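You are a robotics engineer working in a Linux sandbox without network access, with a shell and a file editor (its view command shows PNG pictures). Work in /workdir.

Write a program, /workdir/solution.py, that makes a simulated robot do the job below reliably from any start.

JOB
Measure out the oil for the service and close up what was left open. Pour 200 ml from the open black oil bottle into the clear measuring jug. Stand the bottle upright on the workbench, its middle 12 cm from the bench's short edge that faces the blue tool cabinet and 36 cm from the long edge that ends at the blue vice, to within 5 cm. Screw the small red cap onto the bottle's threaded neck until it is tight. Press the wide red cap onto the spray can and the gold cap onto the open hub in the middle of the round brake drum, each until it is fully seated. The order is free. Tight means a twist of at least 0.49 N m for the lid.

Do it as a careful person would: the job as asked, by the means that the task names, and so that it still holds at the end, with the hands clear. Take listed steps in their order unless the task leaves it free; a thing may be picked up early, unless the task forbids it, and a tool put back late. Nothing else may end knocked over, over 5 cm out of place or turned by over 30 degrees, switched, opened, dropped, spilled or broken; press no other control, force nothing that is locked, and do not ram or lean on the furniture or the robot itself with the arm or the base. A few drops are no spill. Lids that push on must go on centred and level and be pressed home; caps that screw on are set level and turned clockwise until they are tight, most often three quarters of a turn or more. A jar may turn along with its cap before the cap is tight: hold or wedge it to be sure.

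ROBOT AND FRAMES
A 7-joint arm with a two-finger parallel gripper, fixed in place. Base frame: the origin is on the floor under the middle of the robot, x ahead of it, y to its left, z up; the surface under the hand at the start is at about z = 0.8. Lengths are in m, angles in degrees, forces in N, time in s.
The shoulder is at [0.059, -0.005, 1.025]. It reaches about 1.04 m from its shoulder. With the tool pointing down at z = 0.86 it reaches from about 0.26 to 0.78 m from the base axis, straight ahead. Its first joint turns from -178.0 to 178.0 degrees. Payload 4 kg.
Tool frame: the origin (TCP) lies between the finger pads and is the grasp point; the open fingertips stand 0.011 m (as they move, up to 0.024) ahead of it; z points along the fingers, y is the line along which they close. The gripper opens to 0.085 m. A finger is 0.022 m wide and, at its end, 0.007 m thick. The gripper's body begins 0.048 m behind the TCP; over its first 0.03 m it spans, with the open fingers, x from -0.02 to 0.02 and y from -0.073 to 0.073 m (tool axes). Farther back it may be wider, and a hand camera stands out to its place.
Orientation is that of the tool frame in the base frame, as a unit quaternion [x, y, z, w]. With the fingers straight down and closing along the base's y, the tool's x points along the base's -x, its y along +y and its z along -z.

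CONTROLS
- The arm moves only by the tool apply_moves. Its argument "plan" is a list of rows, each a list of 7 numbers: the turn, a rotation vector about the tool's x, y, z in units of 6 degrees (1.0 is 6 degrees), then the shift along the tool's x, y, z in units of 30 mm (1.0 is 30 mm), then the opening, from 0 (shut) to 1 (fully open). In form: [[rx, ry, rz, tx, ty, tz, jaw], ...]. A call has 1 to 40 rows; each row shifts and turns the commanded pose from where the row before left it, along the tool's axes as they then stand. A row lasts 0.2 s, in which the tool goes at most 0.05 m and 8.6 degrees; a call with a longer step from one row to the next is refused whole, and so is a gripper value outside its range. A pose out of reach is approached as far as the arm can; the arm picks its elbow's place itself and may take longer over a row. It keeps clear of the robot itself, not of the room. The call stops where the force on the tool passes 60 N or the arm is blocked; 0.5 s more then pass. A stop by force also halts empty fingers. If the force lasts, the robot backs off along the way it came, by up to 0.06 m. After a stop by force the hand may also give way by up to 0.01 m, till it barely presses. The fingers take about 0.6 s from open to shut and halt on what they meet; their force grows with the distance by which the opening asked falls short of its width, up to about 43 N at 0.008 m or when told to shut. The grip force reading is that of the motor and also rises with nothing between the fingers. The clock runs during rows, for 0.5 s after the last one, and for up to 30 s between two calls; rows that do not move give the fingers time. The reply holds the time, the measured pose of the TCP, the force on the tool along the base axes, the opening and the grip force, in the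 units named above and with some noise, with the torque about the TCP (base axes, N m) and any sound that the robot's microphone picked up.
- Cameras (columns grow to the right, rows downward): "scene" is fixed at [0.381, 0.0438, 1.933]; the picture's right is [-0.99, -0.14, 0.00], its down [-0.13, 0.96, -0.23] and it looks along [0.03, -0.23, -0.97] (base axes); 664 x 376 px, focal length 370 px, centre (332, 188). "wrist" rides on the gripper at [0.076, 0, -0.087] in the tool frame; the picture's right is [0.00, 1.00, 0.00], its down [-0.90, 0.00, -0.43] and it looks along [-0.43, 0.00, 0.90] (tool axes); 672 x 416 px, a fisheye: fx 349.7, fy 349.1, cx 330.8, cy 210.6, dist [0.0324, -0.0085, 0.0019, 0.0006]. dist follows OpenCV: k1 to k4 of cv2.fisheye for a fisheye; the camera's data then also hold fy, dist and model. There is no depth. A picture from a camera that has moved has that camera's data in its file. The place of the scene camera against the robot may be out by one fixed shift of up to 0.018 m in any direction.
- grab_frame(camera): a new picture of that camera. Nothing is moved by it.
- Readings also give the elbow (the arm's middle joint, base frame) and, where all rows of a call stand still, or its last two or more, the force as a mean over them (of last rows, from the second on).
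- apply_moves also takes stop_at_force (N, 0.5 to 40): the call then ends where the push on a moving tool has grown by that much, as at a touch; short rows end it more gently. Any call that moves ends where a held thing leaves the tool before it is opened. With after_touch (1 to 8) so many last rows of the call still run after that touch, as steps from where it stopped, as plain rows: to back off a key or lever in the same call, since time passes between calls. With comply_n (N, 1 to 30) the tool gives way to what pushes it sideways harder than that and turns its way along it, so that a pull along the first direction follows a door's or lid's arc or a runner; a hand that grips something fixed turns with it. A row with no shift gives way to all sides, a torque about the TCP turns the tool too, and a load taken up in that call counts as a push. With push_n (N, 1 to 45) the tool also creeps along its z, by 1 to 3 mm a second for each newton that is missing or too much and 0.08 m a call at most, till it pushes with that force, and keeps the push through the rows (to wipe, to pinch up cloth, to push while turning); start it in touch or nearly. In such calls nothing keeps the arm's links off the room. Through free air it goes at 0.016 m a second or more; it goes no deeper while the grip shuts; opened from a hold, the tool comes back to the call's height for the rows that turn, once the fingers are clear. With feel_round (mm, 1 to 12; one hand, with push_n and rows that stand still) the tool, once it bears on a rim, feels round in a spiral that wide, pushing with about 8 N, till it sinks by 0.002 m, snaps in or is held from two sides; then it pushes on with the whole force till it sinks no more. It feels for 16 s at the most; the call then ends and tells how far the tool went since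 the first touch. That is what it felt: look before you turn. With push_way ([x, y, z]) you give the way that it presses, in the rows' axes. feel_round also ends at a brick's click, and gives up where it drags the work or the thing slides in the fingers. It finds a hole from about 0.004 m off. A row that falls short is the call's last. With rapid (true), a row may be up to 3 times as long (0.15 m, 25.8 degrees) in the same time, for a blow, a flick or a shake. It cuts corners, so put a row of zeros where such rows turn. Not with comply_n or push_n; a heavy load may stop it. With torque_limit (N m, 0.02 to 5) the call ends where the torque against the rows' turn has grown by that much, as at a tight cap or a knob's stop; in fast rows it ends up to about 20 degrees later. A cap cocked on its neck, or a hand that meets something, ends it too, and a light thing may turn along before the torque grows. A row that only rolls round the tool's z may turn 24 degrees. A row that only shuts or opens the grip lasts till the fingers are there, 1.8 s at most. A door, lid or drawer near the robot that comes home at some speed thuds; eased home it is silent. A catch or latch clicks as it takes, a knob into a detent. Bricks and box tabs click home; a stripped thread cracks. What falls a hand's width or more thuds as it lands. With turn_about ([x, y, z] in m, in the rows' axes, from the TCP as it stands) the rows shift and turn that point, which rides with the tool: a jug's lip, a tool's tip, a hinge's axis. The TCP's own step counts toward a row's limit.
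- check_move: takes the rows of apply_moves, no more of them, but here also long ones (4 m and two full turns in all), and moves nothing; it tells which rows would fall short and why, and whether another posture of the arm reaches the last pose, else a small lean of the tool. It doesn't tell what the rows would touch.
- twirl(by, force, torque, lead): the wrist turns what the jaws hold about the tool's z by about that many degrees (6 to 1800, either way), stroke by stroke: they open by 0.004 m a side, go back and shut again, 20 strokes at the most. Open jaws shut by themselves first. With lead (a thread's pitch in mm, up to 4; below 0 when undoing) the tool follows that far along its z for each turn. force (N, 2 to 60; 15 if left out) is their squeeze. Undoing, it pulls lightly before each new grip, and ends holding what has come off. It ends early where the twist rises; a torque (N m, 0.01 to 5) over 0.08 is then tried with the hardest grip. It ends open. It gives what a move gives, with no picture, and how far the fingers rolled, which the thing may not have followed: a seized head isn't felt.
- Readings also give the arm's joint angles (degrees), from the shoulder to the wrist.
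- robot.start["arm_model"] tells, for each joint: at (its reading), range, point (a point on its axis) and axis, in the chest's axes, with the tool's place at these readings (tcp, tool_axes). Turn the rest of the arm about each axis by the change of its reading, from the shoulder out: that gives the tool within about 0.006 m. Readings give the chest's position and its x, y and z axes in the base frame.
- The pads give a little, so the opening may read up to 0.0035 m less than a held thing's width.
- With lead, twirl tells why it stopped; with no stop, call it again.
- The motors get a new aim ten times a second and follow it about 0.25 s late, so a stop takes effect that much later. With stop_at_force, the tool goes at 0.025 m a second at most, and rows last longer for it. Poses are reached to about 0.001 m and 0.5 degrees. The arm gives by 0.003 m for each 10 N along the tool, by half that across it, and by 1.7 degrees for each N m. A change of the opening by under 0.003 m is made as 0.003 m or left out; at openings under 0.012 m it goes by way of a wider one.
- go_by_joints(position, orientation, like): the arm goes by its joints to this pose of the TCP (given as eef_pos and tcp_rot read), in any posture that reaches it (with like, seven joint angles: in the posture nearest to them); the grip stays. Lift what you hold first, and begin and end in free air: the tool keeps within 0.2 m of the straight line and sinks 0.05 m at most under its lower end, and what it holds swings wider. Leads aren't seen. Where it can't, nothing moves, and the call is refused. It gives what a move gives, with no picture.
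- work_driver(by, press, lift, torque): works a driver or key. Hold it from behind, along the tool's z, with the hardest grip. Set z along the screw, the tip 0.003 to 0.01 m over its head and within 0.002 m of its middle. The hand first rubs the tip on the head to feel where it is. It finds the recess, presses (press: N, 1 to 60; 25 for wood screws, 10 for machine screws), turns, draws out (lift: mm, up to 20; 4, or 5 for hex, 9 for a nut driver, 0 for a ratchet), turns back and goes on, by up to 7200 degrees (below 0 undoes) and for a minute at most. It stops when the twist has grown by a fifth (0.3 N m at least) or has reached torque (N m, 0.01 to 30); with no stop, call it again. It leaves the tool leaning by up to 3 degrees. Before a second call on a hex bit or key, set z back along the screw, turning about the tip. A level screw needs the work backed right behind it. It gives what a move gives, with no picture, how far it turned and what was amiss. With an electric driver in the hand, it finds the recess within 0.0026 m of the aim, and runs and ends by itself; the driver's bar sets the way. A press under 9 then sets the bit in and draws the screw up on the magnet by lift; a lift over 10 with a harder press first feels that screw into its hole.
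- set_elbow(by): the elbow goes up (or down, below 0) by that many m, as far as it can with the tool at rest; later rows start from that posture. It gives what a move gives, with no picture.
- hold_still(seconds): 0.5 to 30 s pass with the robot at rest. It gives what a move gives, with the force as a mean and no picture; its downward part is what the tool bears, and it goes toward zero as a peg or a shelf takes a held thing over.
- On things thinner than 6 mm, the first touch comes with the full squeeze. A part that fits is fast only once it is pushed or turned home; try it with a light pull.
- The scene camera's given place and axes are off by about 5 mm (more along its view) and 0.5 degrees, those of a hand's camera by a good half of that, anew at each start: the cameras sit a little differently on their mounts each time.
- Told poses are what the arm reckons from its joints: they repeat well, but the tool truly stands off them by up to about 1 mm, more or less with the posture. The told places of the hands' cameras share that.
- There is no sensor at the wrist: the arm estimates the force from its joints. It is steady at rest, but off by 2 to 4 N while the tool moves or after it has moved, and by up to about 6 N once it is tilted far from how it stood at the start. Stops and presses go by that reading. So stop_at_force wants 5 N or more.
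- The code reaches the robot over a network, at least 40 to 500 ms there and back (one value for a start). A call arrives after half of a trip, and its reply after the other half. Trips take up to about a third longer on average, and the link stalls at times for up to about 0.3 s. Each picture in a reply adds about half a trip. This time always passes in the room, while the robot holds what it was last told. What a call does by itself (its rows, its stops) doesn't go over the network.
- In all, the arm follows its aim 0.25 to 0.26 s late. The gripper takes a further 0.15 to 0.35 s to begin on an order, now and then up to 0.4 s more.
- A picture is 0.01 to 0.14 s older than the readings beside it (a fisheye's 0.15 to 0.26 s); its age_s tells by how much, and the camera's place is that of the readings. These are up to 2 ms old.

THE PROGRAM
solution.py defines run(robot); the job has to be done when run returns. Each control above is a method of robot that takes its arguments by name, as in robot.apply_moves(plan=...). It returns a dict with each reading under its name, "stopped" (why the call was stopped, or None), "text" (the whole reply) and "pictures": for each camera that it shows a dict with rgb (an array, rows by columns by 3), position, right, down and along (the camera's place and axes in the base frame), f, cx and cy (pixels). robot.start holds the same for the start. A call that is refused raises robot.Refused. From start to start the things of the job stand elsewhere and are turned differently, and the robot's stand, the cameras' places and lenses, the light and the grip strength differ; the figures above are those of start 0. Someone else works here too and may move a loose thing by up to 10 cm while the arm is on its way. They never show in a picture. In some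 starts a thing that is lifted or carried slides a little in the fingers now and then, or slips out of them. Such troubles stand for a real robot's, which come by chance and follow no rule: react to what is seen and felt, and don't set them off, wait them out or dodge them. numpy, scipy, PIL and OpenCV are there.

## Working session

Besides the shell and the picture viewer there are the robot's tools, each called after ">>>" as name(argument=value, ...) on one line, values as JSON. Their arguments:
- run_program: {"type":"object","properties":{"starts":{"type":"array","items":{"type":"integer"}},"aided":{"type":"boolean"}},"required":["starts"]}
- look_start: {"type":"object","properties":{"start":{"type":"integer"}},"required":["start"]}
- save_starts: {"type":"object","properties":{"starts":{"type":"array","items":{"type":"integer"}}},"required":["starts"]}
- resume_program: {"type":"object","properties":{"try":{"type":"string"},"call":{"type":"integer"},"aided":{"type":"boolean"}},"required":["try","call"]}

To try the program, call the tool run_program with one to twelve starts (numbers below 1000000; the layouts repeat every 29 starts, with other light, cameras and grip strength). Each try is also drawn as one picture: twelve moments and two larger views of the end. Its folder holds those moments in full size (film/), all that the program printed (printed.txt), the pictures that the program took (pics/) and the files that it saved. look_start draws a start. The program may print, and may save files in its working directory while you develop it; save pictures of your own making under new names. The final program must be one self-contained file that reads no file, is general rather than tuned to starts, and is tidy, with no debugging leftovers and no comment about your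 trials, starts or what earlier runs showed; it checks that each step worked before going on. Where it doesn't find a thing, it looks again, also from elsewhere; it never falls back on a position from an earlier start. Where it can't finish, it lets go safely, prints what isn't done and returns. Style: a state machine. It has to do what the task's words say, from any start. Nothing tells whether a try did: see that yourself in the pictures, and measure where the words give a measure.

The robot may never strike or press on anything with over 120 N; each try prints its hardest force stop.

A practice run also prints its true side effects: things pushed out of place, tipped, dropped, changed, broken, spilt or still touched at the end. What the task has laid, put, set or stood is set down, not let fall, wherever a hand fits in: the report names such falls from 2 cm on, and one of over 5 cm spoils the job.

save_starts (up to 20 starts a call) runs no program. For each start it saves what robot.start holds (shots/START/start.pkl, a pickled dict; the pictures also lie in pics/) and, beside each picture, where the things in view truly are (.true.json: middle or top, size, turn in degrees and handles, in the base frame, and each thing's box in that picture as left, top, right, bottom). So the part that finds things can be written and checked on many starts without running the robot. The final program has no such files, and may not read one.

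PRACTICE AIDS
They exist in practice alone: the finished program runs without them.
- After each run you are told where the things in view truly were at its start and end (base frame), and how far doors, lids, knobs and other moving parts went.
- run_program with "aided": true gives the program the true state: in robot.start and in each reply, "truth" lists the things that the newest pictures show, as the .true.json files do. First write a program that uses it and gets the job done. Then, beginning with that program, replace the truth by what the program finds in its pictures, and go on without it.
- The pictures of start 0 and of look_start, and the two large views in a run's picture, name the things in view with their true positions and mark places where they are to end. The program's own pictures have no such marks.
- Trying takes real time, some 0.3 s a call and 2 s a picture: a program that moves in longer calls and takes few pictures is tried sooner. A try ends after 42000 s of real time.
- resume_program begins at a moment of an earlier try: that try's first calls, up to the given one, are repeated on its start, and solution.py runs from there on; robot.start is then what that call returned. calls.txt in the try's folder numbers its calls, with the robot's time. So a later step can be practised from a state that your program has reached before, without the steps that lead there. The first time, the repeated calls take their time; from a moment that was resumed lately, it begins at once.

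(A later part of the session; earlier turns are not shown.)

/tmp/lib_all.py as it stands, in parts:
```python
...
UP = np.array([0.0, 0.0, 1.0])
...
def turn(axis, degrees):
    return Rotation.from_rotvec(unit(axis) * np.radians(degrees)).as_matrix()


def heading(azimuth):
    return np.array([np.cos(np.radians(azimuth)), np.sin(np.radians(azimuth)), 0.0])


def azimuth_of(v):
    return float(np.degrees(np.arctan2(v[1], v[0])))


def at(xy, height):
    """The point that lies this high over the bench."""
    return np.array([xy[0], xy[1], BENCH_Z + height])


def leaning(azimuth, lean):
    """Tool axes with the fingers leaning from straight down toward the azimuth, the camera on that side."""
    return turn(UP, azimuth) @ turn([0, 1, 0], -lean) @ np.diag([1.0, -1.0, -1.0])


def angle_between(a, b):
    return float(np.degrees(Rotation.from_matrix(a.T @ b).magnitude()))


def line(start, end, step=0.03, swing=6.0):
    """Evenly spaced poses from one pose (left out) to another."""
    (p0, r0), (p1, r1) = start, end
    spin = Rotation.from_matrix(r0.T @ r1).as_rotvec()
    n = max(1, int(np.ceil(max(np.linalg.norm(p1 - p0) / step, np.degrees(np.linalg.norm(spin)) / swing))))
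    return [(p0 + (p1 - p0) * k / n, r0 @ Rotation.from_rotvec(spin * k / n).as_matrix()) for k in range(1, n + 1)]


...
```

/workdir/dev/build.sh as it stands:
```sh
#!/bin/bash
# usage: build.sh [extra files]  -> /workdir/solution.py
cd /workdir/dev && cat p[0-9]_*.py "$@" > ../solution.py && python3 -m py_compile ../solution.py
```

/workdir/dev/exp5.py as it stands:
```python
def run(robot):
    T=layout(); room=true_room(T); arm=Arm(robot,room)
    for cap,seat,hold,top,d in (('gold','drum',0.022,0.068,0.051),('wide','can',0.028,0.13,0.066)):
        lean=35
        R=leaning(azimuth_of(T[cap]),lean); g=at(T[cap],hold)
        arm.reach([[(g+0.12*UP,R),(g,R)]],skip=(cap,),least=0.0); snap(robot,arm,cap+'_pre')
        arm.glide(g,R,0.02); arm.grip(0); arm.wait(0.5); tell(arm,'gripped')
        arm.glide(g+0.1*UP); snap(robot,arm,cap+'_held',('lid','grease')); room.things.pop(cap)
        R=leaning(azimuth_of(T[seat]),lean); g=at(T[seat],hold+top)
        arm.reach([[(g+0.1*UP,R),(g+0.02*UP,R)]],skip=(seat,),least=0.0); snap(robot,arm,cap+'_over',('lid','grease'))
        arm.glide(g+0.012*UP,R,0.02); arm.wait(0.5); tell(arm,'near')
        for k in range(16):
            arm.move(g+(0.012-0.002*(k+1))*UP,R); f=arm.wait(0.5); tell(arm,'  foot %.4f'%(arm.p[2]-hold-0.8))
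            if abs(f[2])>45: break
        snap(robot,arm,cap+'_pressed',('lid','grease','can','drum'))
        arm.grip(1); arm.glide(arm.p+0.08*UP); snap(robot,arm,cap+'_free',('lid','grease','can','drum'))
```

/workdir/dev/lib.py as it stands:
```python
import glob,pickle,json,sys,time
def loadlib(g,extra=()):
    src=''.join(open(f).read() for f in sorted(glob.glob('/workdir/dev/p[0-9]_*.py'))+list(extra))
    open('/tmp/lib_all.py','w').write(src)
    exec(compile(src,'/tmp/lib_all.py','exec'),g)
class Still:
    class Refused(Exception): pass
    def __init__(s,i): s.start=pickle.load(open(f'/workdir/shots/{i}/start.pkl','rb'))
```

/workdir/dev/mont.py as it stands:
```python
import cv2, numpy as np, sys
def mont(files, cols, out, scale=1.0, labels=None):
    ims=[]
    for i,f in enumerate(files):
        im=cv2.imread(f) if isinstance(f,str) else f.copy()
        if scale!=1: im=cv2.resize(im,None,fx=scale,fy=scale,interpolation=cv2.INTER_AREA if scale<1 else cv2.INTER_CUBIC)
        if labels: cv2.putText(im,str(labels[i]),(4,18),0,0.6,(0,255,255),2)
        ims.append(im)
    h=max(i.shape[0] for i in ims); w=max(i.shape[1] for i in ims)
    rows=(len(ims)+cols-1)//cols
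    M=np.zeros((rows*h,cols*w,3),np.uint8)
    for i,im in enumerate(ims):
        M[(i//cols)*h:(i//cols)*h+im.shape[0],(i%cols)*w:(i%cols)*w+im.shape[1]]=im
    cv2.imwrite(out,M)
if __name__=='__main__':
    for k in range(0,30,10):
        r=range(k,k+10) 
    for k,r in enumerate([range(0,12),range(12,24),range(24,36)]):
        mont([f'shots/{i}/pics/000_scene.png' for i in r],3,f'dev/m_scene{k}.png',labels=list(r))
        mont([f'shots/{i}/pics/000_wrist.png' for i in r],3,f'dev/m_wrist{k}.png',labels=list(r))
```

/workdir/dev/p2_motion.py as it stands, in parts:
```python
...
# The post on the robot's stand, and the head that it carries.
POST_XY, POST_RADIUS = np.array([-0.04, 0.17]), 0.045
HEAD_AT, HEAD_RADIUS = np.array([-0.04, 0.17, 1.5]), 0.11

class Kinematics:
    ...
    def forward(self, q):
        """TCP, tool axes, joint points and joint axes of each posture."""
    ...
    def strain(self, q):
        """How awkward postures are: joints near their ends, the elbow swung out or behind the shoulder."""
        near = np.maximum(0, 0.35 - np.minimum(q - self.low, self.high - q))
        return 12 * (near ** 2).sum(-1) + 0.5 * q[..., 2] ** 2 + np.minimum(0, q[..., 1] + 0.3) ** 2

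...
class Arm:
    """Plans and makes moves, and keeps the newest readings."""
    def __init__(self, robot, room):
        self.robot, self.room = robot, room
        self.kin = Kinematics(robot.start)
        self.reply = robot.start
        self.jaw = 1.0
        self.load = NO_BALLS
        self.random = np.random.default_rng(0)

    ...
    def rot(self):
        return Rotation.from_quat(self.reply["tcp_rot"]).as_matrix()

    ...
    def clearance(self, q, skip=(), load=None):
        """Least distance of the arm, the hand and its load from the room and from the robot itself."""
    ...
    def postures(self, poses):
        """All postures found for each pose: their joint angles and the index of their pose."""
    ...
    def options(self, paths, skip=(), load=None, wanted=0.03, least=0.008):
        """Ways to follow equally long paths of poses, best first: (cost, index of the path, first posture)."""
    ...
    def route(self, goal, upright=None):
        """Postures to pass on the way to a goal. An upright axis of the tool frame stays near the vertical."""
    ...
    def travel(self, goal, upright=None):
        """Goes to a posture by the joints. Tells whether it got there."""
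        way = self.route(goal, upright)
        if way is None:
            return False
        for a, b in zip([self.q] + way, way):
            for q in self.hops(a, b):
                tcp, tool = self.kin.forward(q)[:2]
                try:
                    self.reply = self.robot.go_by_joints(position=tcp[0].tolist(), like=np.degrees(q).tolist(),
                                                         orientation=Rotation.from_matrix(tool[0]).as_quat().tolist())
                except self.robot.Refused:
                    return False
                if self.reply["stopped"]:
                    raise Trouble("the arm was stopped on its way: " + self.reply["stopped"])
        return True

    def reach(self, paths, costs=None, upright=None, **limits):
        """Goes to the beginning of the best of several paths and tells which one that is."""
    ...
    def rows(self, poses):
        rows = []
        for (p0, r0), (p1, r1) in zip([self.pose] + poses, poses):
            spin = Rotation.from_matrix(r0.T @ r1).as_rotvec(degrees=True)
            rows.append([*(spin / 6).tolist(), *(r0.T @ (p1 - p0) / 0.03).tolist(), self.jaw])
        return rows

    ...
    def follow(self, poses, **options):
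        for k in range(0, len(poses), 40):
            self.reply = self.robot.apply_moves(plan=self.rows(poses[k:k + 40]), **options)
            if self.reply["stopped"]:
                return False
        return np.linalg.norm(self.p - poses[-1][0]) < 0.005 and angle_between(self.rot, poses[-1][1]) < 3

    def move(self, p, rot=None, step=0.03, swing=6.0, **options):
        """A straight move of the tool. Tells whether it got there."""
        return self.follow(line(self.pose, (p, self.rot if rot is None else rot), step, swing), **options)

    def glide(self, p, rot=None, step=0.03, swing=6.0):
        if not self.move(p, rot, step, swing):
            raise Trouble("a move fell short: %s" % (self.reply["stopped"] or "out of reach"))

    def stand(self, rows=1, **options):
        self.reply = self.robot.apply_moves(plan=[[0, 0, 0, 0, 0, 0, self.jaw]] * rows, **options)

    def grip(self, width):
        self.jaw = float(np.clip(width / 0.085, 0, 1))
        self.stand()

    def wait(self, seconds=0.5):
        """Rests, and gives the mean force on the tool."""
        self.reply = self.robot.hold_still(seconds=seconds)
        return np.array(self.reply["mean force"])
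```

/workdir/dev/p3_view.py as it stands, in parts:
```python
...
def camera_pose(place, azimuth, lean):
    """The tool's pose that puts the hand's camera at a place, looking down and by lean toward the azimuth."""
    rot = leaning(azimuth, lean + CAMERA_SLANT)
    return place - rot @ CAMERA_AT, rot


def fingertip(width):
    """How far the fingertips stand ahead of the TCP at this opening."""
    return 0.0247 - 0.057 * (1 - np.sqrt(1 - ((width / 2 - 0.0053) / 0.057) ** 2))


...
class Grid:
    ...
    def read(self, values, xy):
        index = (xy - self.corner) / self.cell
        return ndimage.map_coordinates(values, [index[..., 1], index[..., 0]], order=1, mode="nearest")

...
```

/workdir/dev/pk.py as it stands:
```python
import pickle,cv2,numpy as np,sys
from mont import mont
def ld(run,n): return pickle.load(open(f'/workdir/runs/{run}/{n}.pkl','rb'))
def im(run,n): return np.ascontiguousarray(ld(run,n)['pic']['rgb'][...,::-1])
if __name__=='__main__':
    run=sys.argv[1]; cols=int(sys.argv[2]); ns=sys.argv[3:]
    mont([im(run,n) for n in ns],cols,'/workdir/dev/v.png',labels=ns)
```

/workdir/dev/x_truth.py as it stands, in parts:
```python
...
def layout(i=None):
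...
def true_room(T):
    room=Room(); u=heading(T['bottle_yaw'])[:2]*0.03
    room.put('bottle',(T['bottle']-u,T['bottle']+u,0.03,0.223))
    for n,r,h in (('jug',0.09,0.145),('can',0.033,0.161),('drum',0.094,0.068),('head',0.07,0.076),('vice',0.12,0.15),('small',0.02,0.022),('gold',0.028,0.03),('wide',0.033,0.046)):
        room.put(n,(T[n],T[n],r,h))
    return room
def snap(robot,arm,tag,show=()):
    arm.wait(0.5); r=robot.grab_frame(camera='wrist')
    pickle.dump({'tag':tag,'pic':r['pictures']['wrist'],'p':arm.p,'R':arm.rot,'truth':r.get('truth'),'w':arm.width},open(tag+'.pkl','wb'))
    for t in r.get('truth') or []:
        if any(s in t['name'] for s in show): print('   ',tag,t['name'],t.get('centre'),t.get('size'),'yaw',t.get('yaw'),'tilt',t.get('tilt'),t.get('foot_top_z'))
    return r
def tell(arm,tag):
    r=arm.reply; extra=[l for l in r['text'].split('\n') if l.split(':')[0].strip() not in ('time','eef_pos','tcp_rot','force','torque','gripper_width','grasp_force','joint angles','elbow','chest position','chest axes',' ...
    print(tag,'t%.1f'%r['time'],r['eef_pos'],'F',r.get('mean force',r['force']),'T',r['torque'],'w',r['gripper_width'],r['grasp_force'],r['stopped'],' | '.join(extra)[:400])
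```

>>> run_program(starts=[4], aided=true)

```text
start 4: the program crashed; ended at 0 s after 0 calls; force stops 0; side effects: none; picture: runs/011_start4/film.png
truly, at the start (base frame, m): motor oil bottle middle [0.354, 0.281, 0.911], turned 173.0 degrees; measuring jug middle [0.357, 0.444, 0.872], turned 167.0 degrees; workbench top top [0.55, 0.33, 0.8], turned 180.0 degrees; penetrating oil can middle [0.715, 0.306, 0.881], turned 126.0 degrees; brake drum middle [0.718, -0.076, 0.834], turned 61.0 degrees; vice jaw middle [0.24, -0.1, 0.87], slid to -0.0 (shut 0.0, open 0.08); lid middle [0.43, 0.01, 0.811], turned 180.0 degrees; spark plug middle [0.49, 0.12, 0.843], turned -166.0 degrees; grease cap middle [0.53, -0.11, 0.815], turned 180.0 degrees; vice screw bar middle [0.165, -0.1, 0.846], turned to -0.0 degrees (shut 0.0, open 200.0); mower cylinder head middle [0.49, 0.12, 0.818], turned -166.0 degrees; wheel nut middle [0.67, -0.09, 0.856], turned 61.0 degrees; wheel nut middle [0.704, -0.028, 0.856], turned 61.0 degrees
truly, at the end (base frame, m): motor oil bottle middle [0.354, 0.281, 0.911], turned 173.0 degrees; measuring jug middle [0.357, 0.444, 0.872], turned 167.0 degrees; workbench top top [0.55, 0.33, 0.8], turned 180.0 degrees; penetrating oil can middle [0.715, 0.306, 0.881], turned 126.0 degrees; brake drum middle [0.718, -0.076, 0.834], turned 61.0 degrees; vice jaw middle [0.24, -0.1, 0.87], slid to -0.0 (shut 0.0, open 0.08); lid middle [0.43, 0.01, 0.811], turned 180.0 degrees; spark plug middle [0.49, 0.12, 0.843], turned -166.0 degrees; grease cap middle [0.53, -0.11, 0.815], turned 180.0 degrees; vice screw bar middle [0.165, -0.1, 0.846], turned to -0.0 degrees (shut 0.0, open 200.0); mower cylinder head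 middle [0.49, 0.12, 0.818], turned -166.0 degrees; wheel nut middle [0.67, -0.09, 0.856], turned 61.0 degrees; wheel nut middle [0.704, -0.028, 0.856], turned 61.0 degrees
truly, parts that move: vice jaw slides from 0 (shut) to 80 (open) mm: -0 at the start, -0 to -0 on the way, -0 at the end; vice screw bar turns from 0 (shut) to 200 (open) degrees: -0 at the start, -0 to -0 on the way, -0 at the end
Traceback (most recent call last):
  File "solution.py", line 494, in run
    arm.reach([[(g+0.12*UP,R),(g,R)]],skip=(cap,),least=0.0); snap(robot,arm,cap+'_pre')
    ~~~~~~~~~^^^^^^^^^^^^^^^^^^^^^^^^^^^^^^^^^^^^^^^^^^^^^^^
  File "solution.py", line 317, in reach
    raise Trouble("no way found for the arm")
<run_path>.Trouble: no way found for the arm
```

```bash
cd /workdir/dev; cat > t1.py <<'EOF'
from lib import *
loadlib(globals(),['x_truth.py'])
T=layout(4); room=true_room(T); arm=Arm(Still(4),room)
R=leaning(azimuth_of(T['gold']),35); g=at(T['gold'],0.022)
q,i=arm.postures([(g+0.12*UP,R),(g,R)])
for a,b in zip(q,i): print(b,np.round(np.degrees(a)),arm.clearance(a[None],('gold',)),arm.kin.strain(a))
EOF
python3 t1.py
```

```text
0 [-16.  14.  -2. 125.  -8.   6.  10.] [0.07637877] 0.001659807677203128
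0 [ 17.  15.  38. 127. -66.  14.  66.] [0.07637877] 0.22856317112155233
0 [-41.  17. -33. 125.  57.  10. -53.] [0.07637878] 0.1645731847262166
0 [  7.  14.  25. 126. -56.  10.  57.] [0.07637882] 0.10271376582560737
0 [-34.  15. -23. 125.  43.   8. -40.] [0.07637878] 0.08281467135890005
0 [-10.  14.   5. 126. -25.   6.  27.] [0.07637877] 0.005077393519526028
0 [-47.  18. -40. 124.  64.  13. -60.] [0.07637877] 0.24322151535698885
0 [-24.  14. -12. 125.  18.   6. -16.] [0.07637877] 0.02243416882037273
0 [ 19.  16.  40. 127. -67.  14.  67.] [0.07637877] 0.25520221089330836
1 [-15.  33.  -1. 133.   3. -20.  -0.] [0.0294345] 0.2300630872510656
1 [ 11.  36.  35. 134.  44. -29. -46.] [0.0294345] 0.46953545733987145
1 [-39.  38. -34. 132. -39. -27.  48.] [0.0294345] 0.363722298225772
1 [  15.   37.   40.  134. -133.   31.  129.] [0.0294345] 0.5370223392143785
1 [-43.  40. -40. 132. -45. -30.  54.] [0.0294345] 0.42713864800353707
1 [-11.  32.   5. 133.  11. -21.  -9.] [0.0294345] 0.24163290278297475
1 [ 15.  37.  40. 134.  48. -31. -51.] [0.0294345] 0.5338937180529137
1 [ -43.   40.  -40.  132.  135.   30. -126.] [0.0294345] 0.4223901553536559
1 [ -26.   34.  -16.  132.  161.   22. -157.] [0.0294345] 0.40784213020620996
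1 [-42.  40. -39. 132. -43. -30.  53.] [0.0294345] 0.41017734462174227
1 [  -5.   33.   13.  133. -159.   22.  160.] [0.0294345] 0.4191480542201021
```

```bash
cd /workdir/dev; cat >> t1.py <<'EOF'
o=arm.options([[(g+0.12*UP,R),(g,R)]],skip=('gold',),least=0.0)
print([(round(c,2),np.round(np.degrees(q))) for c,i,q in o])
for c,i,q in o[:2]: print(arm.route(q), np.degrees(arm.q), arm.clearance(arm.q[None]))
EOF
python3 t1.py | tail -n +21
```

```text
[(np.float64(0.95), array([-24.,  14., -12., 125.,  18.,   6., -16.])), (np.float64(0.95), array([-16.,  14.,  -2., 125.,  -8.,   6.,  10.])), (np.float64(0.96), array([-34.,  15., -23., 125.,  43.,   8., -40.])), (np.float64(0.96), array([-41.,  17., -33., 125.,  57.,  10., -53.])), (np.float64(0.99), array([-10.,  14.,   5., 126., -25.,   6.,  27.])), (np.float64(1.16), array([  7.,  14.,  25., 126., -56.,  10.,  57.]))]
None [-121.5  -28.8  -69.9   84.6  -27.9  104.3 -133.3] [0.05875887]
None [-121.5  -28.8  -69.9   84.6  -27.9  104.3 -133.3] [0.05875887]
```

```bash
cd /workdir/dev; cat >> t1.py <<'EOF'
qs=np.linspace(arm.q,o[1][2],25); print(np.round(arm.clearance(qs),3))
print(np.round(arm.kin.forward(qs)[2][::4,3],2), np.round(arm.kin.forward(qs)[0][::4],2))
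for i in range(29): print(i,Still(i).start['joint angles'],Still(i).start['eef_pos'])
EOF
python3 t1.py | tail -n +24
```

```text
[ 0.059  0.039  0.02   0.002 -0.013 -0.026 -0.036 -0.042 -0.045 -0.043
 -0.038 -0.03  -0.02  -0.008  0.004  0.017  0.03   0.043  0.056  0.068
  0.08   0.091  0.095  0.085  0.076]
[[ 0.16  0.18  1.39]
 [ 0.09  0.16  1.41]
 [ 0.05  0.11  1.43]
 [ 0.03  0.05  1.44]
 [ 0.05  0.    1.45]
 [ 0.1  -0.03  1.44]
 [ 0.15 -0.03  1.43]] [[ 0.37 -0.04  1.16]
 [ 0.39 -0.07  1.16]
 [ 0.41 -0.11  1.15]
 [ 0.44 -0.14  1.12]
 [ 0.48 -0.15  1.07]
 [ 0.51 -0.14  1.  ]
 [ 0.53 -0.11  0.94]]
0 [-14.4, 0.6, 7.7, 85.7, -0.1, 93.6, -158.1] [0.3572, -0.1184, 1.1561]
1 [-68.3, 4.9, 0.6, 81.1, 0.0, 93.9, -111.1] [0.188, -0.3262, 1.1565]
2 [-62.3, 4.2, 0.8, 81.9, 0.0, 93.8, -117.0] [0.218, -0.3066, 1.1561]
3 [-16.8, 0.7, 7.0, 85.6, -0.1, 93.6, -156.1] [0.3541, -0.1274, 1.1558]
4 [-121.5, -28.8, -69.9, 84.6, -27.9, 104.3, -133.3] [0.3743, -0.0357, 1.156]
5 [-61.3, 19.4, -95.8, 84.4, 19.4, 97.3, 147.6] [0.3729, 0.0487, 1.1562]
6 [-38.1, 14.1, 11.1, 70.1, -2.7, 96.0, -131.5] [0.3497, -0.2989, 1.1558]
7 [28.8, 14.6, -8.8, 61.9, 2.3, 103.6, 143.1] [0.3955, 0.2345, 1.1967]
8 [126.9, -19.0, 77.4, 78.2, 19.2, 105.1, 135.0] [0.3571, 0.1202, 1.1997]
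9 [-64.2, 5.9, 15.8, 80.3, -1.6, 94.1, -100.2] [0.1363, -0.35, 1.1557]
10 [-50.7, 6.1, 24.3, 71.2, -2.5, 103.2, -105.6] [0.1743, -0.3336, 1.2052]
11 [91.7, 8.0, 1.0, 77.5, -0.2, 94.5, 89.4] [0.0526, 0.3718, 1.1565]
12 [62.9, 4.7, 2.2, 74.4, -0.2, 100.9, 119.3] [0.2258, 0.3008, 1.1942]
13 [-29.7, 18.7, -68.0, 75.4, 17.4, 97.0, 145.0] [0.4197, 0.1118, 1.1562]
14 [6.6, 1.1, 16.9, 75.4, -0.4, 103.6, -169.8] [0.3724, -0.0518, 1.2093]
15 [-102.2, 12.1, 16.3, 66.9, -3.4, 101.5, -62.4] [-0.1007, -0.363, 1.1885]
16 [41.4, 3.4, 0.1, 71.8, -0.1, 104.8, 138.7] [0.3062, 0.2184, 1.2155]
17 [-37.2, 4.4, 6.6, 66.0, -0.5, 109.6, -136.4] [0.3022, -0.2237, 1.2399]
18 [-13.6, 1.0, 13.5, 81.1, -0.3, 97.9, -153.0] [0.3477, -0.1432, 1.1792]
19 [30.2, 7.4, -1.2, 78.4, 0.2, 94.3, 148.5] [0.3732, 0.1911, 1.1558]
20 [75.6, 5.7, 4.5, 75.8, -0.5, 98.6, 108.7] [0.1694, 0.3359, 1.1809]
21 [-10.5, 12.7, 21.9, 72.4, -4.7, 95.7, -148.4] [0.4225, -0.1809, 1.1564]
22 [39.6, 14.4, -1.3, 64.0, 0.3, 101.6, 139.3] [0.3735, 0.2686, 1.1861]
23 [42.3, 14.4, -0.7, 69.5, 0.2, 96.1, 137.0] [0.3652, 0.2841, 1.156]
24 [58.9, 3.9, -0.5, 82.3, 0.0, 93.8, 120.5] [0.233, 0.2953, 1.156]
25 [-80.4, 9.2, 23.4, 76.8, -3.7, 94.8, -76.8] [0.0009, -0.3761, 1.1558]
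26 [98.8, 9.2, 0.4, 76.2, -0.1, 94.6, 81.6] [0.002, 0.3763, 1.1562]
27 [108.4, -21.5, 73.8, 87.5, 20.9, 98.2, 147.4] [0.3748, 0.0346, 1.1558]
28 [36.4, 14.8, -2.4, 60.7, 0.6, 104.6, 141.4] [0.3832, 0.2536, 1.2011]
```

```bash
cd /workdir/dev; sed -i 's/POST_XY, POST_RADIUS = np.array(\[-0.04, 0.17\]), 0.045/POST_XY, POST_RADIUS = np.array([-0.04, 0.17]), 0.025/; s/HEAD_AT, HEAD_RADIUS = np.array(\[-0.04, 0.17, 1.5\]), 0.11/HEAD_AT, HEAD_RADIUS = np.array([-0.04, 0.17, 1.5]), 0.075/' p2_motion.py; python3 t1.py | sed -n 21,24p; ./build.sh x_truth.py exp5.py
```

```text
[(np.float64(0.95), array([-24.,  14., -12., 125.,  18.,   6., -16.])), (np.float64(0.95), array([-16.,  14.,  -2., 125.,  -8.,   6.,  10.])), (np.float64(0.96), array([-34.,  15., -23., 125.,  43.,   8., -40.])), (np.float64(0.96), array([-41.,  17., -33., 125.,  57.,  10., -53.])), (np.float64(0.99), array([-10.,  14.,   5., 126., -25.,   6.,  27.])), (np.float64(1.16), array([  7.,  14.,  25., 126., -56.,  10.,  57.]))]
[array([-2.06901954, -0.05172556, -0.79853201,  1.54099066, -0.31585834,
        1.09806515, -1.42739787]), array([-0.42493962,  0.25029433, -0.21131952,  2.18370229,  0.31845811,
        0.10692408, -0.27393606])] [-121.5  -28.8  -69.9   84.6  -27.9  104.3 -133.3] [0.0820315]
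```

>>> run_program(starts=[4], aided=true)

```text
start 4: the program crashed; ended at 62 s after 52 calls; force stops 1, the hardest at 70 N; side effects: none; picture: runs/012_start4/film.png
truly, at the start (base frame, m): motor oil bottle middle [0.354, 0.281, 0.911], turned 173.0 degrees; measuring jug middle [0.357, 0.444, 0.872], turned 167.0 degrees; workbench top top [0.55, 0.33, 0.8], turned 180.0 degrees; penetrating oil can middle [0.715, 0.306, 0.881], turned 126.0 degrees; brake drum middle [0.718, -0.076, 0.834], turned 61.0 degrees; vice jaw middle [0.24, -0.1, 0.87], slid to -0.0 (shut 0.0, open 0.08); lid middle [0.43, 0.01, 0.811], turned 180.0 degrees; spark plug middle [0.49, 0.12, 0.843], turned -166.0 degrees; grease cap middle [0.53, -0.11, 0.815], turned 180.0 degrees; vice screw bar middle [0.165, -0.1, 0.846], turned to -0.0 degrees (shut 0.0, open 200.0); mower cylinder head middle [0.49, 0.12, 0.818], turned -166.0 degrees; wheel nut middle [0.67, -0.09, 0.856], turned 61.0 degrees; wheel nut middle [0.704, -0.028, 0.856], turned 61.0 degrees
truly, at the end (base frame, m): motor oil bottle middle [0.354, 0.281, 0.911], turned 173.0 degrees; measuring jug middle [0.357, 0.444, 0.872], turned 167.0 degrees; workbench top top [0.55, 0.33, 0.8], turned 180.0 degrees; penetrating oil can middle [0.715, 0.306, 0.881], turned 126.0 degrees; brake drum middle [0.718, -0.076, 0.834], turned 61.0 degrees; grease cap middle [0.718, -0.077, 0.876], turned -176.0 degrees; wheel nut middle [0.766, -0.062, 0.856], turned 61.0 degrees; wheel nut middle [0.732, -0.124, 0.856], turned 61.0 degrees; wheel nut middle [0.704, -0.028, 0.856], turned 61.0 degrees; wheel nut middle [0.67, -0.09, 0.856], turned 61.0 degrees; first side latch middle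 [0.881, 0.046, 0.835], turned to 55.0 degrees (shut 0.0, open 80.0); lid middle [0.73, 0.16, 0.823], turned 180.0 degrees; cross screwdriver bit middle [0.959, -0.04, 0.825], turned 180.0 degrees; hex screwdriver bit middle [0.959, -0.028, 0.825], turned 180.0 degrees; star screwdriver bit middle [0.959, -0.016, 0.825], turned 180.0 degrees; cross screwdriver bit middle [0.97, -0.04, 0.825], turned 180.0 degrees
truly, parts that move: vice jaw slides from 0 (shut) to 80 (open) mm: -0 at the start, -0 to -0 on the way, -0 at the end; vice screw bar turns from 0 (shut) to 200 (open) degrees: -0 at the start, -0 to -0 on the way, -0 at the end; first side latch turns from 0 (shut) to 80 (open) degrees: 55 at the start, 55 to 55 on the way, 55 at the end
, 0.05, 0.29] w 0.0557 37.3 None 
  foot 0.0701 t34.8 [0.7187, -0.0759, 0.8921] F [1.71, -2.03, -0.74] T [0.41, -0.03, 0.45] w 0.0557 37.6 None 
  foot 0.0686 t36.9 [0.7174, -0.0762, 0.8906] F [0.27, -1.69, 0.8] T [0.39, -0.15, 0.38] w 0.0557 37.7 None 
  foot 0.0686 t38.9 [0.7181, -0.0761, 0.8906] F [0.75, -2.13, 3.55] T [0.33, 0.09, 0.36] w 0.0557 37.7 None 
  foot 0.0685 t40.9 [0.7181, -0.0761, 0.8905] F [-2.93, -2.63, 8.63] T [0.25, -0.08, 0.41] w 0.0557 37.1 None 
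  foot 0.0684 t42.8 [0.7181, -0.0761, 0.8904] F [-6.38, -2.1, 16.0] T [0.08, -0.03, 0.45] w 0.0557 38.1 None 
  foot 0.0684 t44.8 [0.718, -0.076, 0.8904] F [-9.4, -2.05, 26.54] T [0.1, 0.2, 0.51] w 0.0557 37.9 None 
  foot 0.0683 t46.8 [0.7181, -0.0761, 0.8903] F [-16.82, -0.13, 40.53] T [-0.16, 0.32, 0.48] w 0.0557 37.9 None 
  foot 0.0686 t49.3 [0.7184, -0.0763, 0.8906] F [-3.01, -1.79, 2.4] T [0.47, -0.1, 0.39] w 0.0557 37.9 None stops so far: 1
  foot 0.0685 t51.2 [0.7186, -0.0766, 0.8905] F [-10.42, -2.49, 18.86] T [0.56, 0.15, 0.4] w 0.0557 38.1 None stops so far: 1
  foot 0.0683 t53.2 [0.7186, -0.0765, 0.8903] F [-19.77, -1.74, 40.54] T [0.37, 0.24, 0.36] w 0.0557 37.5 None stops so far: 1
  foot 0.0684 t55.4 [0.7191, -0.0764, 0.8904] F [-5.02, -2.85, 2.91] T [0.48, -0.25, 0.43] w 0.0557 37.1 None stops so far: 2, the hardest at 70 N
  foot 0.0683 t57.3 [0.7194, -0.0765, 0.8903] F [-13.68, -1.1, 24.66] T [0.15, -0.31, 0.51] w 0.0557 37.3 None stops so far: 2, the hardest at 70 N
    gold_pressed penetrating oil can [0.715, 0.306, 0.881] [0.066, 0.066, 0.162] yaw 126.0 tilt 0 [0.8, 0.961]
    gold_pressed brake drum [0.718, -0.076, 0.834] [0.188, 0.188, 0.068] yaw 61.0 tilt 0 [0.8, 0.868]
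    gold_pressed grease cap [0.719, -0.076, 0.882] [0.056, 0.056, 0.03] yaw -176.0 tilt 1 [0.866, 0.898]
    gold_pressed lid [0.73, 0.16, 0.823] [0.066, 0.066, 0.046] yaw 180.0 tilt 0 [0.8, 0.845]
Traceback (most recent call last):
  File "solution.py", line 504, in run
    arm.grip(1); arm.glide(arm.p+0.08*UP); snap(robot,arm,cap+'_free',('lid','grease','can','drum'))
                 ~~~~~~~~~^^^^^^^^^^^^^^^
  File "solution.py", line 342, in glide
    raise Trouble("a move fell short: %s" % (self.reply["stopped"] or "out of reach"))
<run_path>.Trouble: a move fell short: out of reach
```

```bash
cd /workdir/dev; head -c 1800 ../runs/012_start4/printed.txt; tail -5 ../runs/012_start4/calls.txt | cut -c1-300; python3 pk.py 012_start4 2 gold_pre gold_held gold_over gold_pressed
```

```text
gripped t15.6 [0.53, -0.11, 0.8225] F [-0.6, -1.99, 2.05] T [0.52, -0.25, 0.4] w 0.0557 38.0 None 
    gold_held grease cap [0.531, -0.11, 0.914] [0.056, 0.056, 0.03] yaw -180.0 tilt 0 [0.899, 0.93]
    gold_held lid [0.43, 0.01, 0.811] [0.04, 0.04, 0.022] yaw 180.0 tilt 0 [0.8, 0.822]
    gold_held lid [0.73, 0.16, 0.823] [0.066, 0.066, 0.046] yaw 180.0 tilt 0 [0.8, 0.845]
    gold_over grease cap [0.718, -0.075, 0.983] [0.056, 0.056, 0.03] yaw -175.0 tilt 0 [0.967, 0.998]
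    gold_over lid [0.73, 0.16, 0.823] [0.066, 0.066, 0.046] yaw 180.0 tilt 0 [0.8, 0.845]
near t25.0 [0.717, -0.0763, 0.902] F [0.02, -2.2, -0.49] T [0.5, -0.09, 0.28] w 0.0557 37.4 None 
  foot 0.0783 t26.9 [0.7186, -0.0754, 0.9003] F [0.68, -2.79, -1.3] T [0.49, -0.02, 0.3] w 0.0557 37.0 None 
  foot 0.0758 t28.9 [0.7181, -0.0763, 0.8978] F [-0.6, -2.26, -0.78] T [0.46, -0.13, 0.4] w 0.0557 37.4 None 
  foot 0.0738 t30.9 [0.7184, -0.0761, 0.8958] F [1.26, -2.32, -1.06] T [0.39, -0.04, 0.43] w 0.0557 37.2 None 
  foot 0.0720 t32.8 [0.7176, -0.076, 0.894] F [1.62, -0.32, -1.14] T [0.24, 0.05, 0.29] w 0.0557 37.3 None 
  foot 0.0701 t34.8 [0.7187, -0.0759, 0.8921] F [1.71, -2.03, -0.74] T [0.41, -0.03, 0.45] w 0.0557 37.6 None 
  foot 0.0686 t36.9 [0.7174, -0.0762, 0.8906] F [0.27, -1.69, 0.8] T [0.39, -0.15, 0.38] w 0.0557 37.7 None 
  foot 0.0686 t38.9 [0.7181, -0.0761, 0.8906] F [0.75, -2.13, 3.55] T [0.33, 0.09, 0.36] w 0.0557 37.7 None 
  foot 0.0685 t40.9 [0.7181, -0.0761, 0.8905] F [-2.93, -2.63, 8.63] T [0.25, -0.08, 0.41] w 0.0557 37.1 None 
  foot 0.0684 t42.8 [0.7181, -0.0761, 0.8904] F [-6.38, -2.1, 16.0] T [0.08, -0.03, 0.45] w 0.0557 38.1 None 
  foot 0.0684 t44.8 [0.718, -0.076, 0.8904] F [-9.4, -2.05, 26.54] T [0.1, 0.2, 0.51] w 0.0557 37.9 None 
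  foot 0.0683 t46.8 [0.7181, -0.0761, 048 57.3 s hold_still
49 58.4 s hold_still
50 58.6 s grab_frame
51 61.1 s apply_moves
52 62.4 s apply_moves
```

View /workdir/dev/v.png

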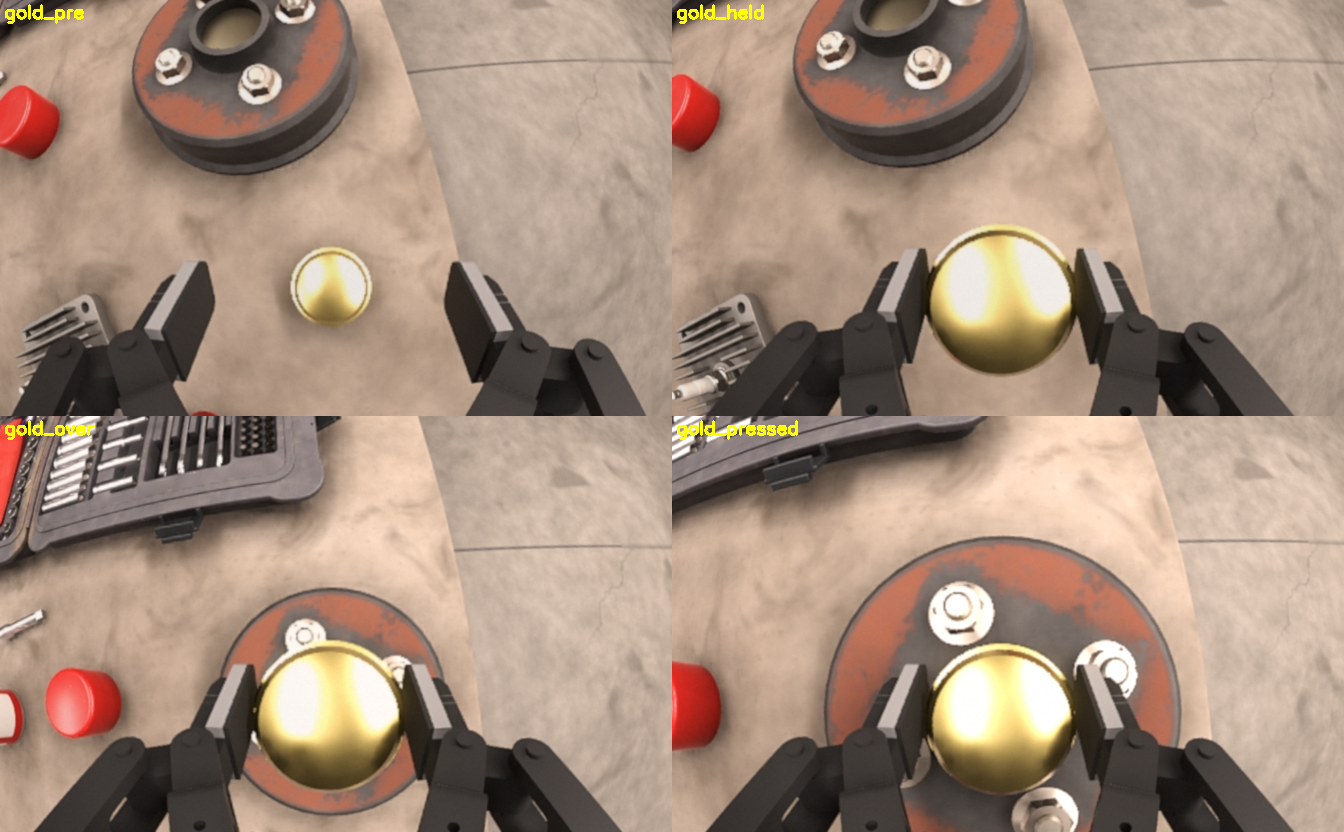

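```bash
cd /workdir/dev; python3 - <<'EOF'
s=open('p2_motion.py').read()
s=s.replace("""        self.reply = robot.start
        self.jaw = 1.0
""","""        self.reply = robot.start
        self.aim = self.pose
        self.jaw = 1.0
""")
s=s.replace("""                except self.robot.Refused:
                    return False
                if self.reply["stopped"]:
                    raise""","""                except self.robot.Refused:
                    return False
                self.aim = self.pose if self.reply["stopped"] else (tcp[0], tool[0])
                if self.reply["stopped"]:
                    raise""")
s=s.replace("zip([self.pose] + poses, poses)","zip([self.aim] + poses, poses)")
s=s.replace("""        for k in range(0, len(poses), 40):
            self.reply = self.robot.apply_moves(plan=self.rows(poses[k:k + 40]), **options)
            if self.reply["stopped"]:
                return False
        return np.linalg.norm(self.p - poses[-1][0]) < 0.005 and angle_between(self.rot, poses[-1][1]) < 3
""","""        for k in range(0, len(poses), 40):
            part = poses[k:k + 40]
            self.reply = self.robot.apply_moves(plan=self.rows(part), **options)
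            self.aim = part[-1]
            if self.reply["stopped"] or np.linalg.norm(self.p - self.aim[0]) > 0.02 or angle_between(self.rot, self.aim[1]) > 5:
                self.aim = self.pose
                return False
        return True
""")
s=s.replace("line(self.pose, (p, self.rot if rot is None else rot), step, swing)","line(self.aim, (p, self.aim[1] if rot is None else rot), step, swing)")
open('p2_motion.py','w').write(s)
EOF
cat > exp6.py <<'EOF'
def run(robot):
    T=layout(4); room=true_room(T); arm=Arm(robot,room); room.things.pop('gold')
    d=T['drum']; az=azimuth_of(d)
    arm.move(arm.p+0.05*UP)
    def side(name,h,tag,az,dist=0.17,lean=65):
        c=at(T[name],h); 
        arm.reach([[camera_pose(c-dist*np.sin(np.radians(lean))*heading(a)+dist*np.cos(np.radians(lean))*UP,a,lean)] for a in az],least=0.004); snap(robot,arm,tag,('grease',))
    try: side('drum',0.075,'gold_side',[az+k for k in (0,-20,20,-40,-60,-80)],0.17,70)
    except Trouble as e: print(e)
    R=leaning(az,35); tip=np.array([-0.011,0,0.0247]); g=at(d,0.092)-R@tip
    arm.grip(0)
    arm.reach([[(g+0.06*UP,R),(g,R)]],skip=('drum',),least=0.0)
    arm.glide(g+0.004*UP); arm.wait(0.5); tell(arm,'near')
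    for k in range(22):
        arm.move(g+(0.003-0.001*k)*UP); t=arm.reply['text']; f=arm.wait(0.5); print('cmd %.4f top %.4f'%(0.095-0.001*k,(arm.p+arm.rot@tip)[2]-0.8),f,[l for l in t.split('\n') if 'sound' in l or 'click' in l or 'hear' in l])
        if f[2]>48: break
    snap(robot,arm,'gold_pressed',('grease',))
    arm.glide(g+0.06*UP); arm.grip(1)
    try: side('drum',0.075,'gold_side2',[az+k for k in (0,-20,20,-40,-60,-80)],0.17,70)
    except Trouble as e: print(e)
EOF
./build.sh x_truth.py exp6.py
```

```text
(no output)
```

>>> resume_program(try="012_start4", call=52, aided=true)

```text
start 4: the program ran to its end; ended at 116 s after 53 calls; force stops 1, the hardest at 70 N; side effects: none; picture: runs/013_start4/film.png
truly, at the start (base frame, m): motor oil bottle middle [0.354, 0.281, 0.911], turned 173.0 degrees; measuring jug middle [0.357, 0.444, 0.872], turned 167.0 degrees; workbench top top [0.55, 0.33, 0.8], turned 180.0 degrees; penetrating oil can middle [0.715, 0.306, 0.881], turned 126.0 degrees; brake drum middle [0.718, -0.076, 0.834], turned 61.0 degrees; vice jaw middle [0.24, -0.1, 0.87], slid to -0.0 (shut 0.0, open 0.08); lid middle [0.43, 0.01, 0.811], turned 180.0 degrees; spark plug middle [0.49, 0.12, 0.843], turned -166.0 degrees; grease cap middle [0.53, -0.11, 0.815], turned 180.0 degrees; vice screw bar middle [0.165, -0.1, 0.846], turned to -0.0 degrees (shut 0.0, open 200.0); mower cylinder head middle [0.49, 0.12, 0.818], turned -166.0 degrees; wheel nut middle [0.67, -0.09, 0.856], turned 61.0 degrees; wheel nut middle [0.704, -0.028, 0.856], turned 61.0 degrees
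truly, at the end (base frame, m): motor oil bottle middle [0.354, 0.281, 0.911], turned 173.0 degrees; measuring jug middle [0.357, 0.444, 0.872], turned 167.0 degrees; workbench top top [0.55, 0.33, 0.8], turned 180.0 degrees; penetrating oil can middle [0.715, 0.306, 0.881], turned 126.0 degrees; brake drum middle [0.718, -0.076, 0.834], turned 61.0 degrees; grease cap middle [0.718, -0.076, 0.875], turned -176.0 degrees; wheel nut middle [0.67, -0.09, 0.856], turned 61.0 degrees; wheel nut middle [0.704, -0.028, 0.856], turned 61.0 degrees; wheel nut middle [0.732, -0.124, 0.856], turned 61.0 degrees; wheel nut middle [0.766, -0.062, 0.856], turned 61.0 degrees; first side latch middle [0.881, 0.046, 0.835], turned to 55.0 degrees (shut 0.0, open 80.0); lid middle [0.73, 0.16, 0.823], turned 180.0 degrees; cross screwdriver bit middle [0.959, -0.04, 0.825], turned 180.0 degrees; hex screwdriver bit middle [0.959, -0.028, 0.825], turned 180.0 degrees; star screwdriver bit middle [0.959, -0.016, 0.825], turned 180.0 degrees; cross screwdriver bit middle [0.97, -0.04, 0.825], turned 180.0 degrees
truly, parts that move: vice jaw slides from 0 (shut) to 80 (open) mm: -0 at the start, -0 to -0 on the way, -0 at the end; vice screw bar turns from 0 (shut) to 200 (open) degrees: -0 at the start, -0 to -0 on the way, -0 at the end; first side latch turns from 0 (shut) to 80 (open) degrees: 55 at the start, 55 to 55 on the way, 55 at the end; second front latch turns from 0 (shut) to 80 (open) degrees: 55 at the start, 55 to 55 on the way, 55 at the end
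no way found for the arm
near t68.9 [0.713, -0.0756, 0.9226] F [1.06, -4.2, -1.74] T [0.65, -0.09, 0.56] w 0.0 26.4 None stops so far: 2, the hardest at 70 N
cmd 0.0950 top 0.0950 [ 0.89 -1.83 -1.67] []
cmd 0.0940 top 0.0942 [-1.76 -2.27 -1.18] []
cmd 0.0930 top 0.0929 [ 0.71 -1.42  0.03] []
cmd 0.0920 top 0.0921 [ 0.89  0.07 -0.48] []
cmd 0.0910 top 0.0909 [ 1.19 -0.89 -1.9 ] []
cmd 0.0900 top 0.0909 [ 1.11 -2.12  0.84] []
cmd 0.0890 top 0.0909 [ 0.54 -2.08  2.33] []
cmd 0.0880 top 0.0908 [ 0.28 -2.07  3.38] []
cmd 0.0870 top 0.0908 [ 0.84 -1.99  4.23] []
cmd 0.0860 top 0.0908 [-0.5  -1.84  5.62] []
cmd 0.0850 top 0.0907 [-0.17 -1.81  6.49] []
cmd 0.0840 top 0.0907 [-0.71 -1.75  7.62] []
cmd 0.0830 top 0.0907 [-1.33 -1.66  8.79] []
cmd 0.0820 top 0.0907 [-1.96 -1.6   9.98] []
cmd 0.0810 top 0.0906 [-2.63 -1.54 11.22] []
cmd 0.0800 top 0.0906 [-3.22 -1.48 12.41] []
cmd 0.0790 top 0.0906 [-3.72 -1.45 13.62] []
cmd 0.0780 top 0.0905 [-4.24 -1.43 14.83] []
cmd 0.0770 top 0.0907 [-4.75 -1.38 16.04] []
cmd 0.0760 top 0.0907 [-4.67 -1.37 15.98] []
cmd 0.0750 top 0.0904 [-4.75 -1.28 16.82] []
cmd 0.0740 top 0.0894 [-5.52 -2.64 18.82] ['heard: snap']
    gold_pressed grease cap [0.718, -0.076, 0.875] [0.056, 0.056, 0.03] yaw -176.0 tilt 0 [0.86, 0.891]
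no way found for the arm
```

```bash
cd /workdir/dev; cat > exp7.py <<'EOF'
def run(robot):
    T=layout(); room=true_room(T); arm=Arm(robot,room)
    for cap,seat,low,top,d in (('gold','drum',0.011,0.061,0.051),('wide','can',0.012,0.125,0.066)):
        lean=30; tip=np.array([-0.011,0,fingertip(d)])
        R=leaning(azimuth_of(T[cap]),lean); g=at(T[cap],low)-R@tip; hold=g-at(T[cap],0)
        arm.reach([[(g+0.12*UP,R),(g,R)]],skip=(cap,),least=0.0); snap(robot,arm,cap+'_pre')
        arm.glide(g,R,0.02); arm.grip(0); arm.wait(0.5); tell(arm,'gripped')
        arm.glide(g+0.1*UP); snap(robot,arm,cap+'_held',('grease',) if cap=='gold' else ('lid',)); room.things.pop(cap)
        R=leaning(azimuth_of(T[seat]),lean); g=at(T[seat],top+low)-R@tip
        arm.reach([[(g+0.1*UP,R),(g+0.02*UP,R)]],skip=(seat,),least=0.0); snap(robot,arm,cap+'_over')
        up=0.012 if cap=='gold' else 0.03
        for off in ((0,0),(0,1.5),(0,3),(0,4.5),(0,-1.5),(0,-3),(1.5,0),(3,0),(-1.5,0),(-3,0)) if cap=='gold' else ((0,0),(0,1.5),(0,3),(0,5),(-3,0)):
            o=turn(UP,azimuth_of(T[seat]))@[off[0]/1e3,off[1]/1e3,0]
            arm.glide(g+o+up*UP,R,0.02); arm.move(g+o-0.003*UP,R,0.003); t=arm.reply['text']; f=arm.wait(0.5)
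            print(off,np.round(1e3*turn(UP,-azimuth_of(T[seat]))@(arm.p-g),1),f,'snap' in t)
            if cap=='wide': snap(robot,arm,'w',('can',))
            arm.move(g+o+up*UP,R,0.02)
        arm.glide(g+up*UP,R,0.02); arm.move(g-0.001*UP,R,0.003)
        snap(robot,arm,cap+'_set',('grease',) if cap=='gold' else ('lid','can'))
        arm.stand(5,push_n=40,push_way=(R.T@-UP).tolist()); tell(arm,'push'); print(np.round(1e3*(arm.p-g),1))
        arm.stand(15,push_n=40,push_way=(R.T@-UP).tolist()); tell(arm,'push'); print(np.round(1e3*(arm.p-g),1)); arm.wait(0.5); tell(arm,'rest')
        snap(robot,arm,cap+'_pressed',('grease',) if cap=='gold' else ('lid','can'))
        arm.grip(1); tell(arm,'open'); arm.aim=arm.pose; arm.move(arm.p+0.08*UP); tell(arm,'up'); snap(robot,arm,cap+'_free',('grease',) if cap=='gold' else ('lid','can')); arm.aim=arm.pose
EOF
./build.sh x_truth.py exp7.py
```

```text
(no output)
```

>>> run_program(starts=[4], aided=true)

```text
start 4: the program crashed; ended at 96 s after 74 calls; force stops 0; side effects: none; picture: runs/014_start4/film.png
truly, at the start (base frame, m): motor oil bottle middle [0.354, 0.281, 0.911], turned 173.0 degrees; measuring jug middle [0.357, 0.444, 0.872], turned 167.0 degrees; workbench top top [0.55, 0.33, 0.8], turned 180.0 degrees; penetrating oil can middle [0.715, 0.306, 0.881], turned 126.0 degrees; brake drum middle [0.718, -0.076, 0.834], turned 61.0 degrees; vice jaw middle [0.24, -0.1, 0.87], slid to -0.0 (shut 0.0, open 0.08); lid middle [0.43, 0.01, 0.811], turned 180.0 degrees; spark plug middle [0.49, 0.12, 0.843], turned -166.0 degrees; grease cap middle [0.53, -0.11, 0.815], turned 180.0 degrees; vice screw bar middle [0.165, -0.1, 0.846], turned to -0.0 degrees (shut 0.0,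 open 200.0); mower cylinder head middle [0.49, 0.12, 0.818], turned -166.0 degrees; wheel nut middle [0.67, -0.09, 0.856], turned 61.0 degrees; wheel nut middle [0.704, -0.028, 0.856], turned 61.0 degrees
truly, at the end (base frame, m): motor oil bottle middle [0.354, 0.281, 0.911], turned 173.0 degrees; measuring jug middle [0.357, 0.444, 0.872], turned 167.0 degrees; workbench top top [0.55, 0.33, 0.8], turned 180.0 degrees; penetrating oil can middle [0.715, 0.306, 0.881], turned 126.0 degrees; brake drum middle [0.718, -0.076, 0.834], turned 61.0 degrees; lid middle [0.864, 0.192, 0.829], turned 30.0 degrees; thick extension bar middle [0.822, 0.272, 0.807], turned -168.0 degrees; wheel nut middle [0.704, -0.028, 0.856], turned 61.0 degrees; first side latch middle [0.881, 0.046, 0.835], turned to 55.0 degrees (shut 0.0, open 80.0); wheel nut middle [0.766, -0.062, 0.856], turned 61.0 degrees; grease cap middle [0.718, -0.076, 0.875], turned -175.0 degrees; quarter drive deep socket middle [0.949, 0.127, 0.833], turned 180.0 degrees; quarter drive deep socket middle [0.948, 0.202, 0.833], turned 0.0 degrees; quarter drive deep socket middle [0.962, 0.202, 0.832], turned 180.0 degrees; spark plug middle [0.49, 0.12, 0.843], turned -166.0 degrees; wheel nut middle [0.67, -0.09, 0.856], turned 61.0 degrees
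truly, parts that move: vice jaw slides from 0 (shut) to 80 (open) mm: -0 at the start, -0 to -0 on the way, -0 at the end; vice screw bar turns from 0 (shut) to 200 (open) degrees: -0 at the start, -0 to -0 on the way, -0 at the end; first side latch turns from 0 (shut) to 80 (open) degrees: 55 at the start, 55 to 55 on the way, 55 at the end
w 0.0496 36.8 None 
    gold_held grease cap [0.53, -0.109, 0.915] [0.056, 0.056, 0.03] yaw -180.0 tilt 1 [0.9, 0.931]
(0, 0) [-0.1 -0.3  0.4] [-0.68 -3.43  4.7 ] False
(0, 1.5) [0.3 1.1 7.1] [-6.09 -1.77 10.88] False
(0, 3) [1.  2.5 6.9] [-4.32 -1.56 11.65] False
(0, 4.5) [1.1 4.4 6.9] [-2.27 -1.95 11.27] False
(0, -1.5) [-0.8 -1.   3.6] [-6.22 -0.58  7.88] False
(0, -3) [ 1.8 -1.6  6. ] [-2.55 -0.25 11.12] False
(1.5, 0) [ 2.3 -1.5  5.5] [-4.64 -3.88  9.54] False
(3, 0) [ 4.5 -1.1  5.8] [-2.88 -1.88 11.69] False
(-1.5, 0) [-0.1 -0.7 -0.6] [ 0.07 -3.29  2.86] False
(-3, 0) [ 0.2 -0.7  2.5] [ 1.29 -1.27  7.72] False
    gold_set grease cap [0.719, -0.076, 0.877] [0.056, 0.056, 0.03] yaw -175.0 tilt 1 [0.861, 0.892]
push t75.6 [0.7172, -0.0766, 0.8927] F [-12.84, -0.97, 22.63] T [0.3, 0.47, 0.27] w 0.0496 36.4 None joints allow a turn about the tool's z of: [230.0, -230.0] | heard: snap
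[ 0.2 -0.7 -3. ]
push t79.3 [0.7172, -0.0766, 0.8926] F [-19.03, 0.15, 39.4] T [0.31, 0.52, 0.27] w 0.0496 36.7 None joints allow a turn about the tool's z of: [230.0, -230.0]
[ 0.2 -0.7 -3.1]
rest t80.4 [0.7172, -0.0766, 0.8926] F [-19.62, 0.24, 40.66] T [0.32, 0.51, 0.27] w 0.0496 36.8 None 
    gold_pressed grease cap [0.718, -0.076, 0.875] [0.056, 0.056, 0.03] yaw -175.0 tilt 0 [0.86, 0.891]
open t83.8 [0.7171, -0.0766, 0.8926] F [1.01, -2.18, -0.12] T [0.47, -0.01, 0.32] w 0.0851 0.0 None joints allow a turn about the tool's z of: [230.0, -220.0]
up t85.0 [0.7188, -0.0759, 0.9415] F [1.1, -2.7, -0.9] T [0.43, 0.01, 0.4] w 0.0851 0.1 None joints allow a turn about the tool's z of: [220.0, -220.0]
    gold_free grease cap [0.718, -0.076, 0.875] [0.056, 0.056, 0.03] yaw -175.0 tilt 0 [0.86, 0.89]
gripped t94.6 [0.7304, 0.1603, 0.834] F [0.77, -0.15, 0.32] T [0.42, -0.07, 0.23] w 0.0573 35.6 None 
Traceback (most recent call last):
  File "solution.py", line 501, in run
    arm.glide(g+0.1*UP); snap(robot,arm,cap+'_held',('grease',) if cap=='gold' else ('lid',)); room.things.pop(cap)
    ~~~~~~~~~^^^^^^^^^^
  File "solution.py", line 347, in glide
    raise Trouble("a move fell short: %s" % (self.reply["stopped"] or "out of reach"))
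<run_path>.Trouble: a move fell short: stopped in row 4: the held thing left the tool; the commanded pose is now the measured one
```

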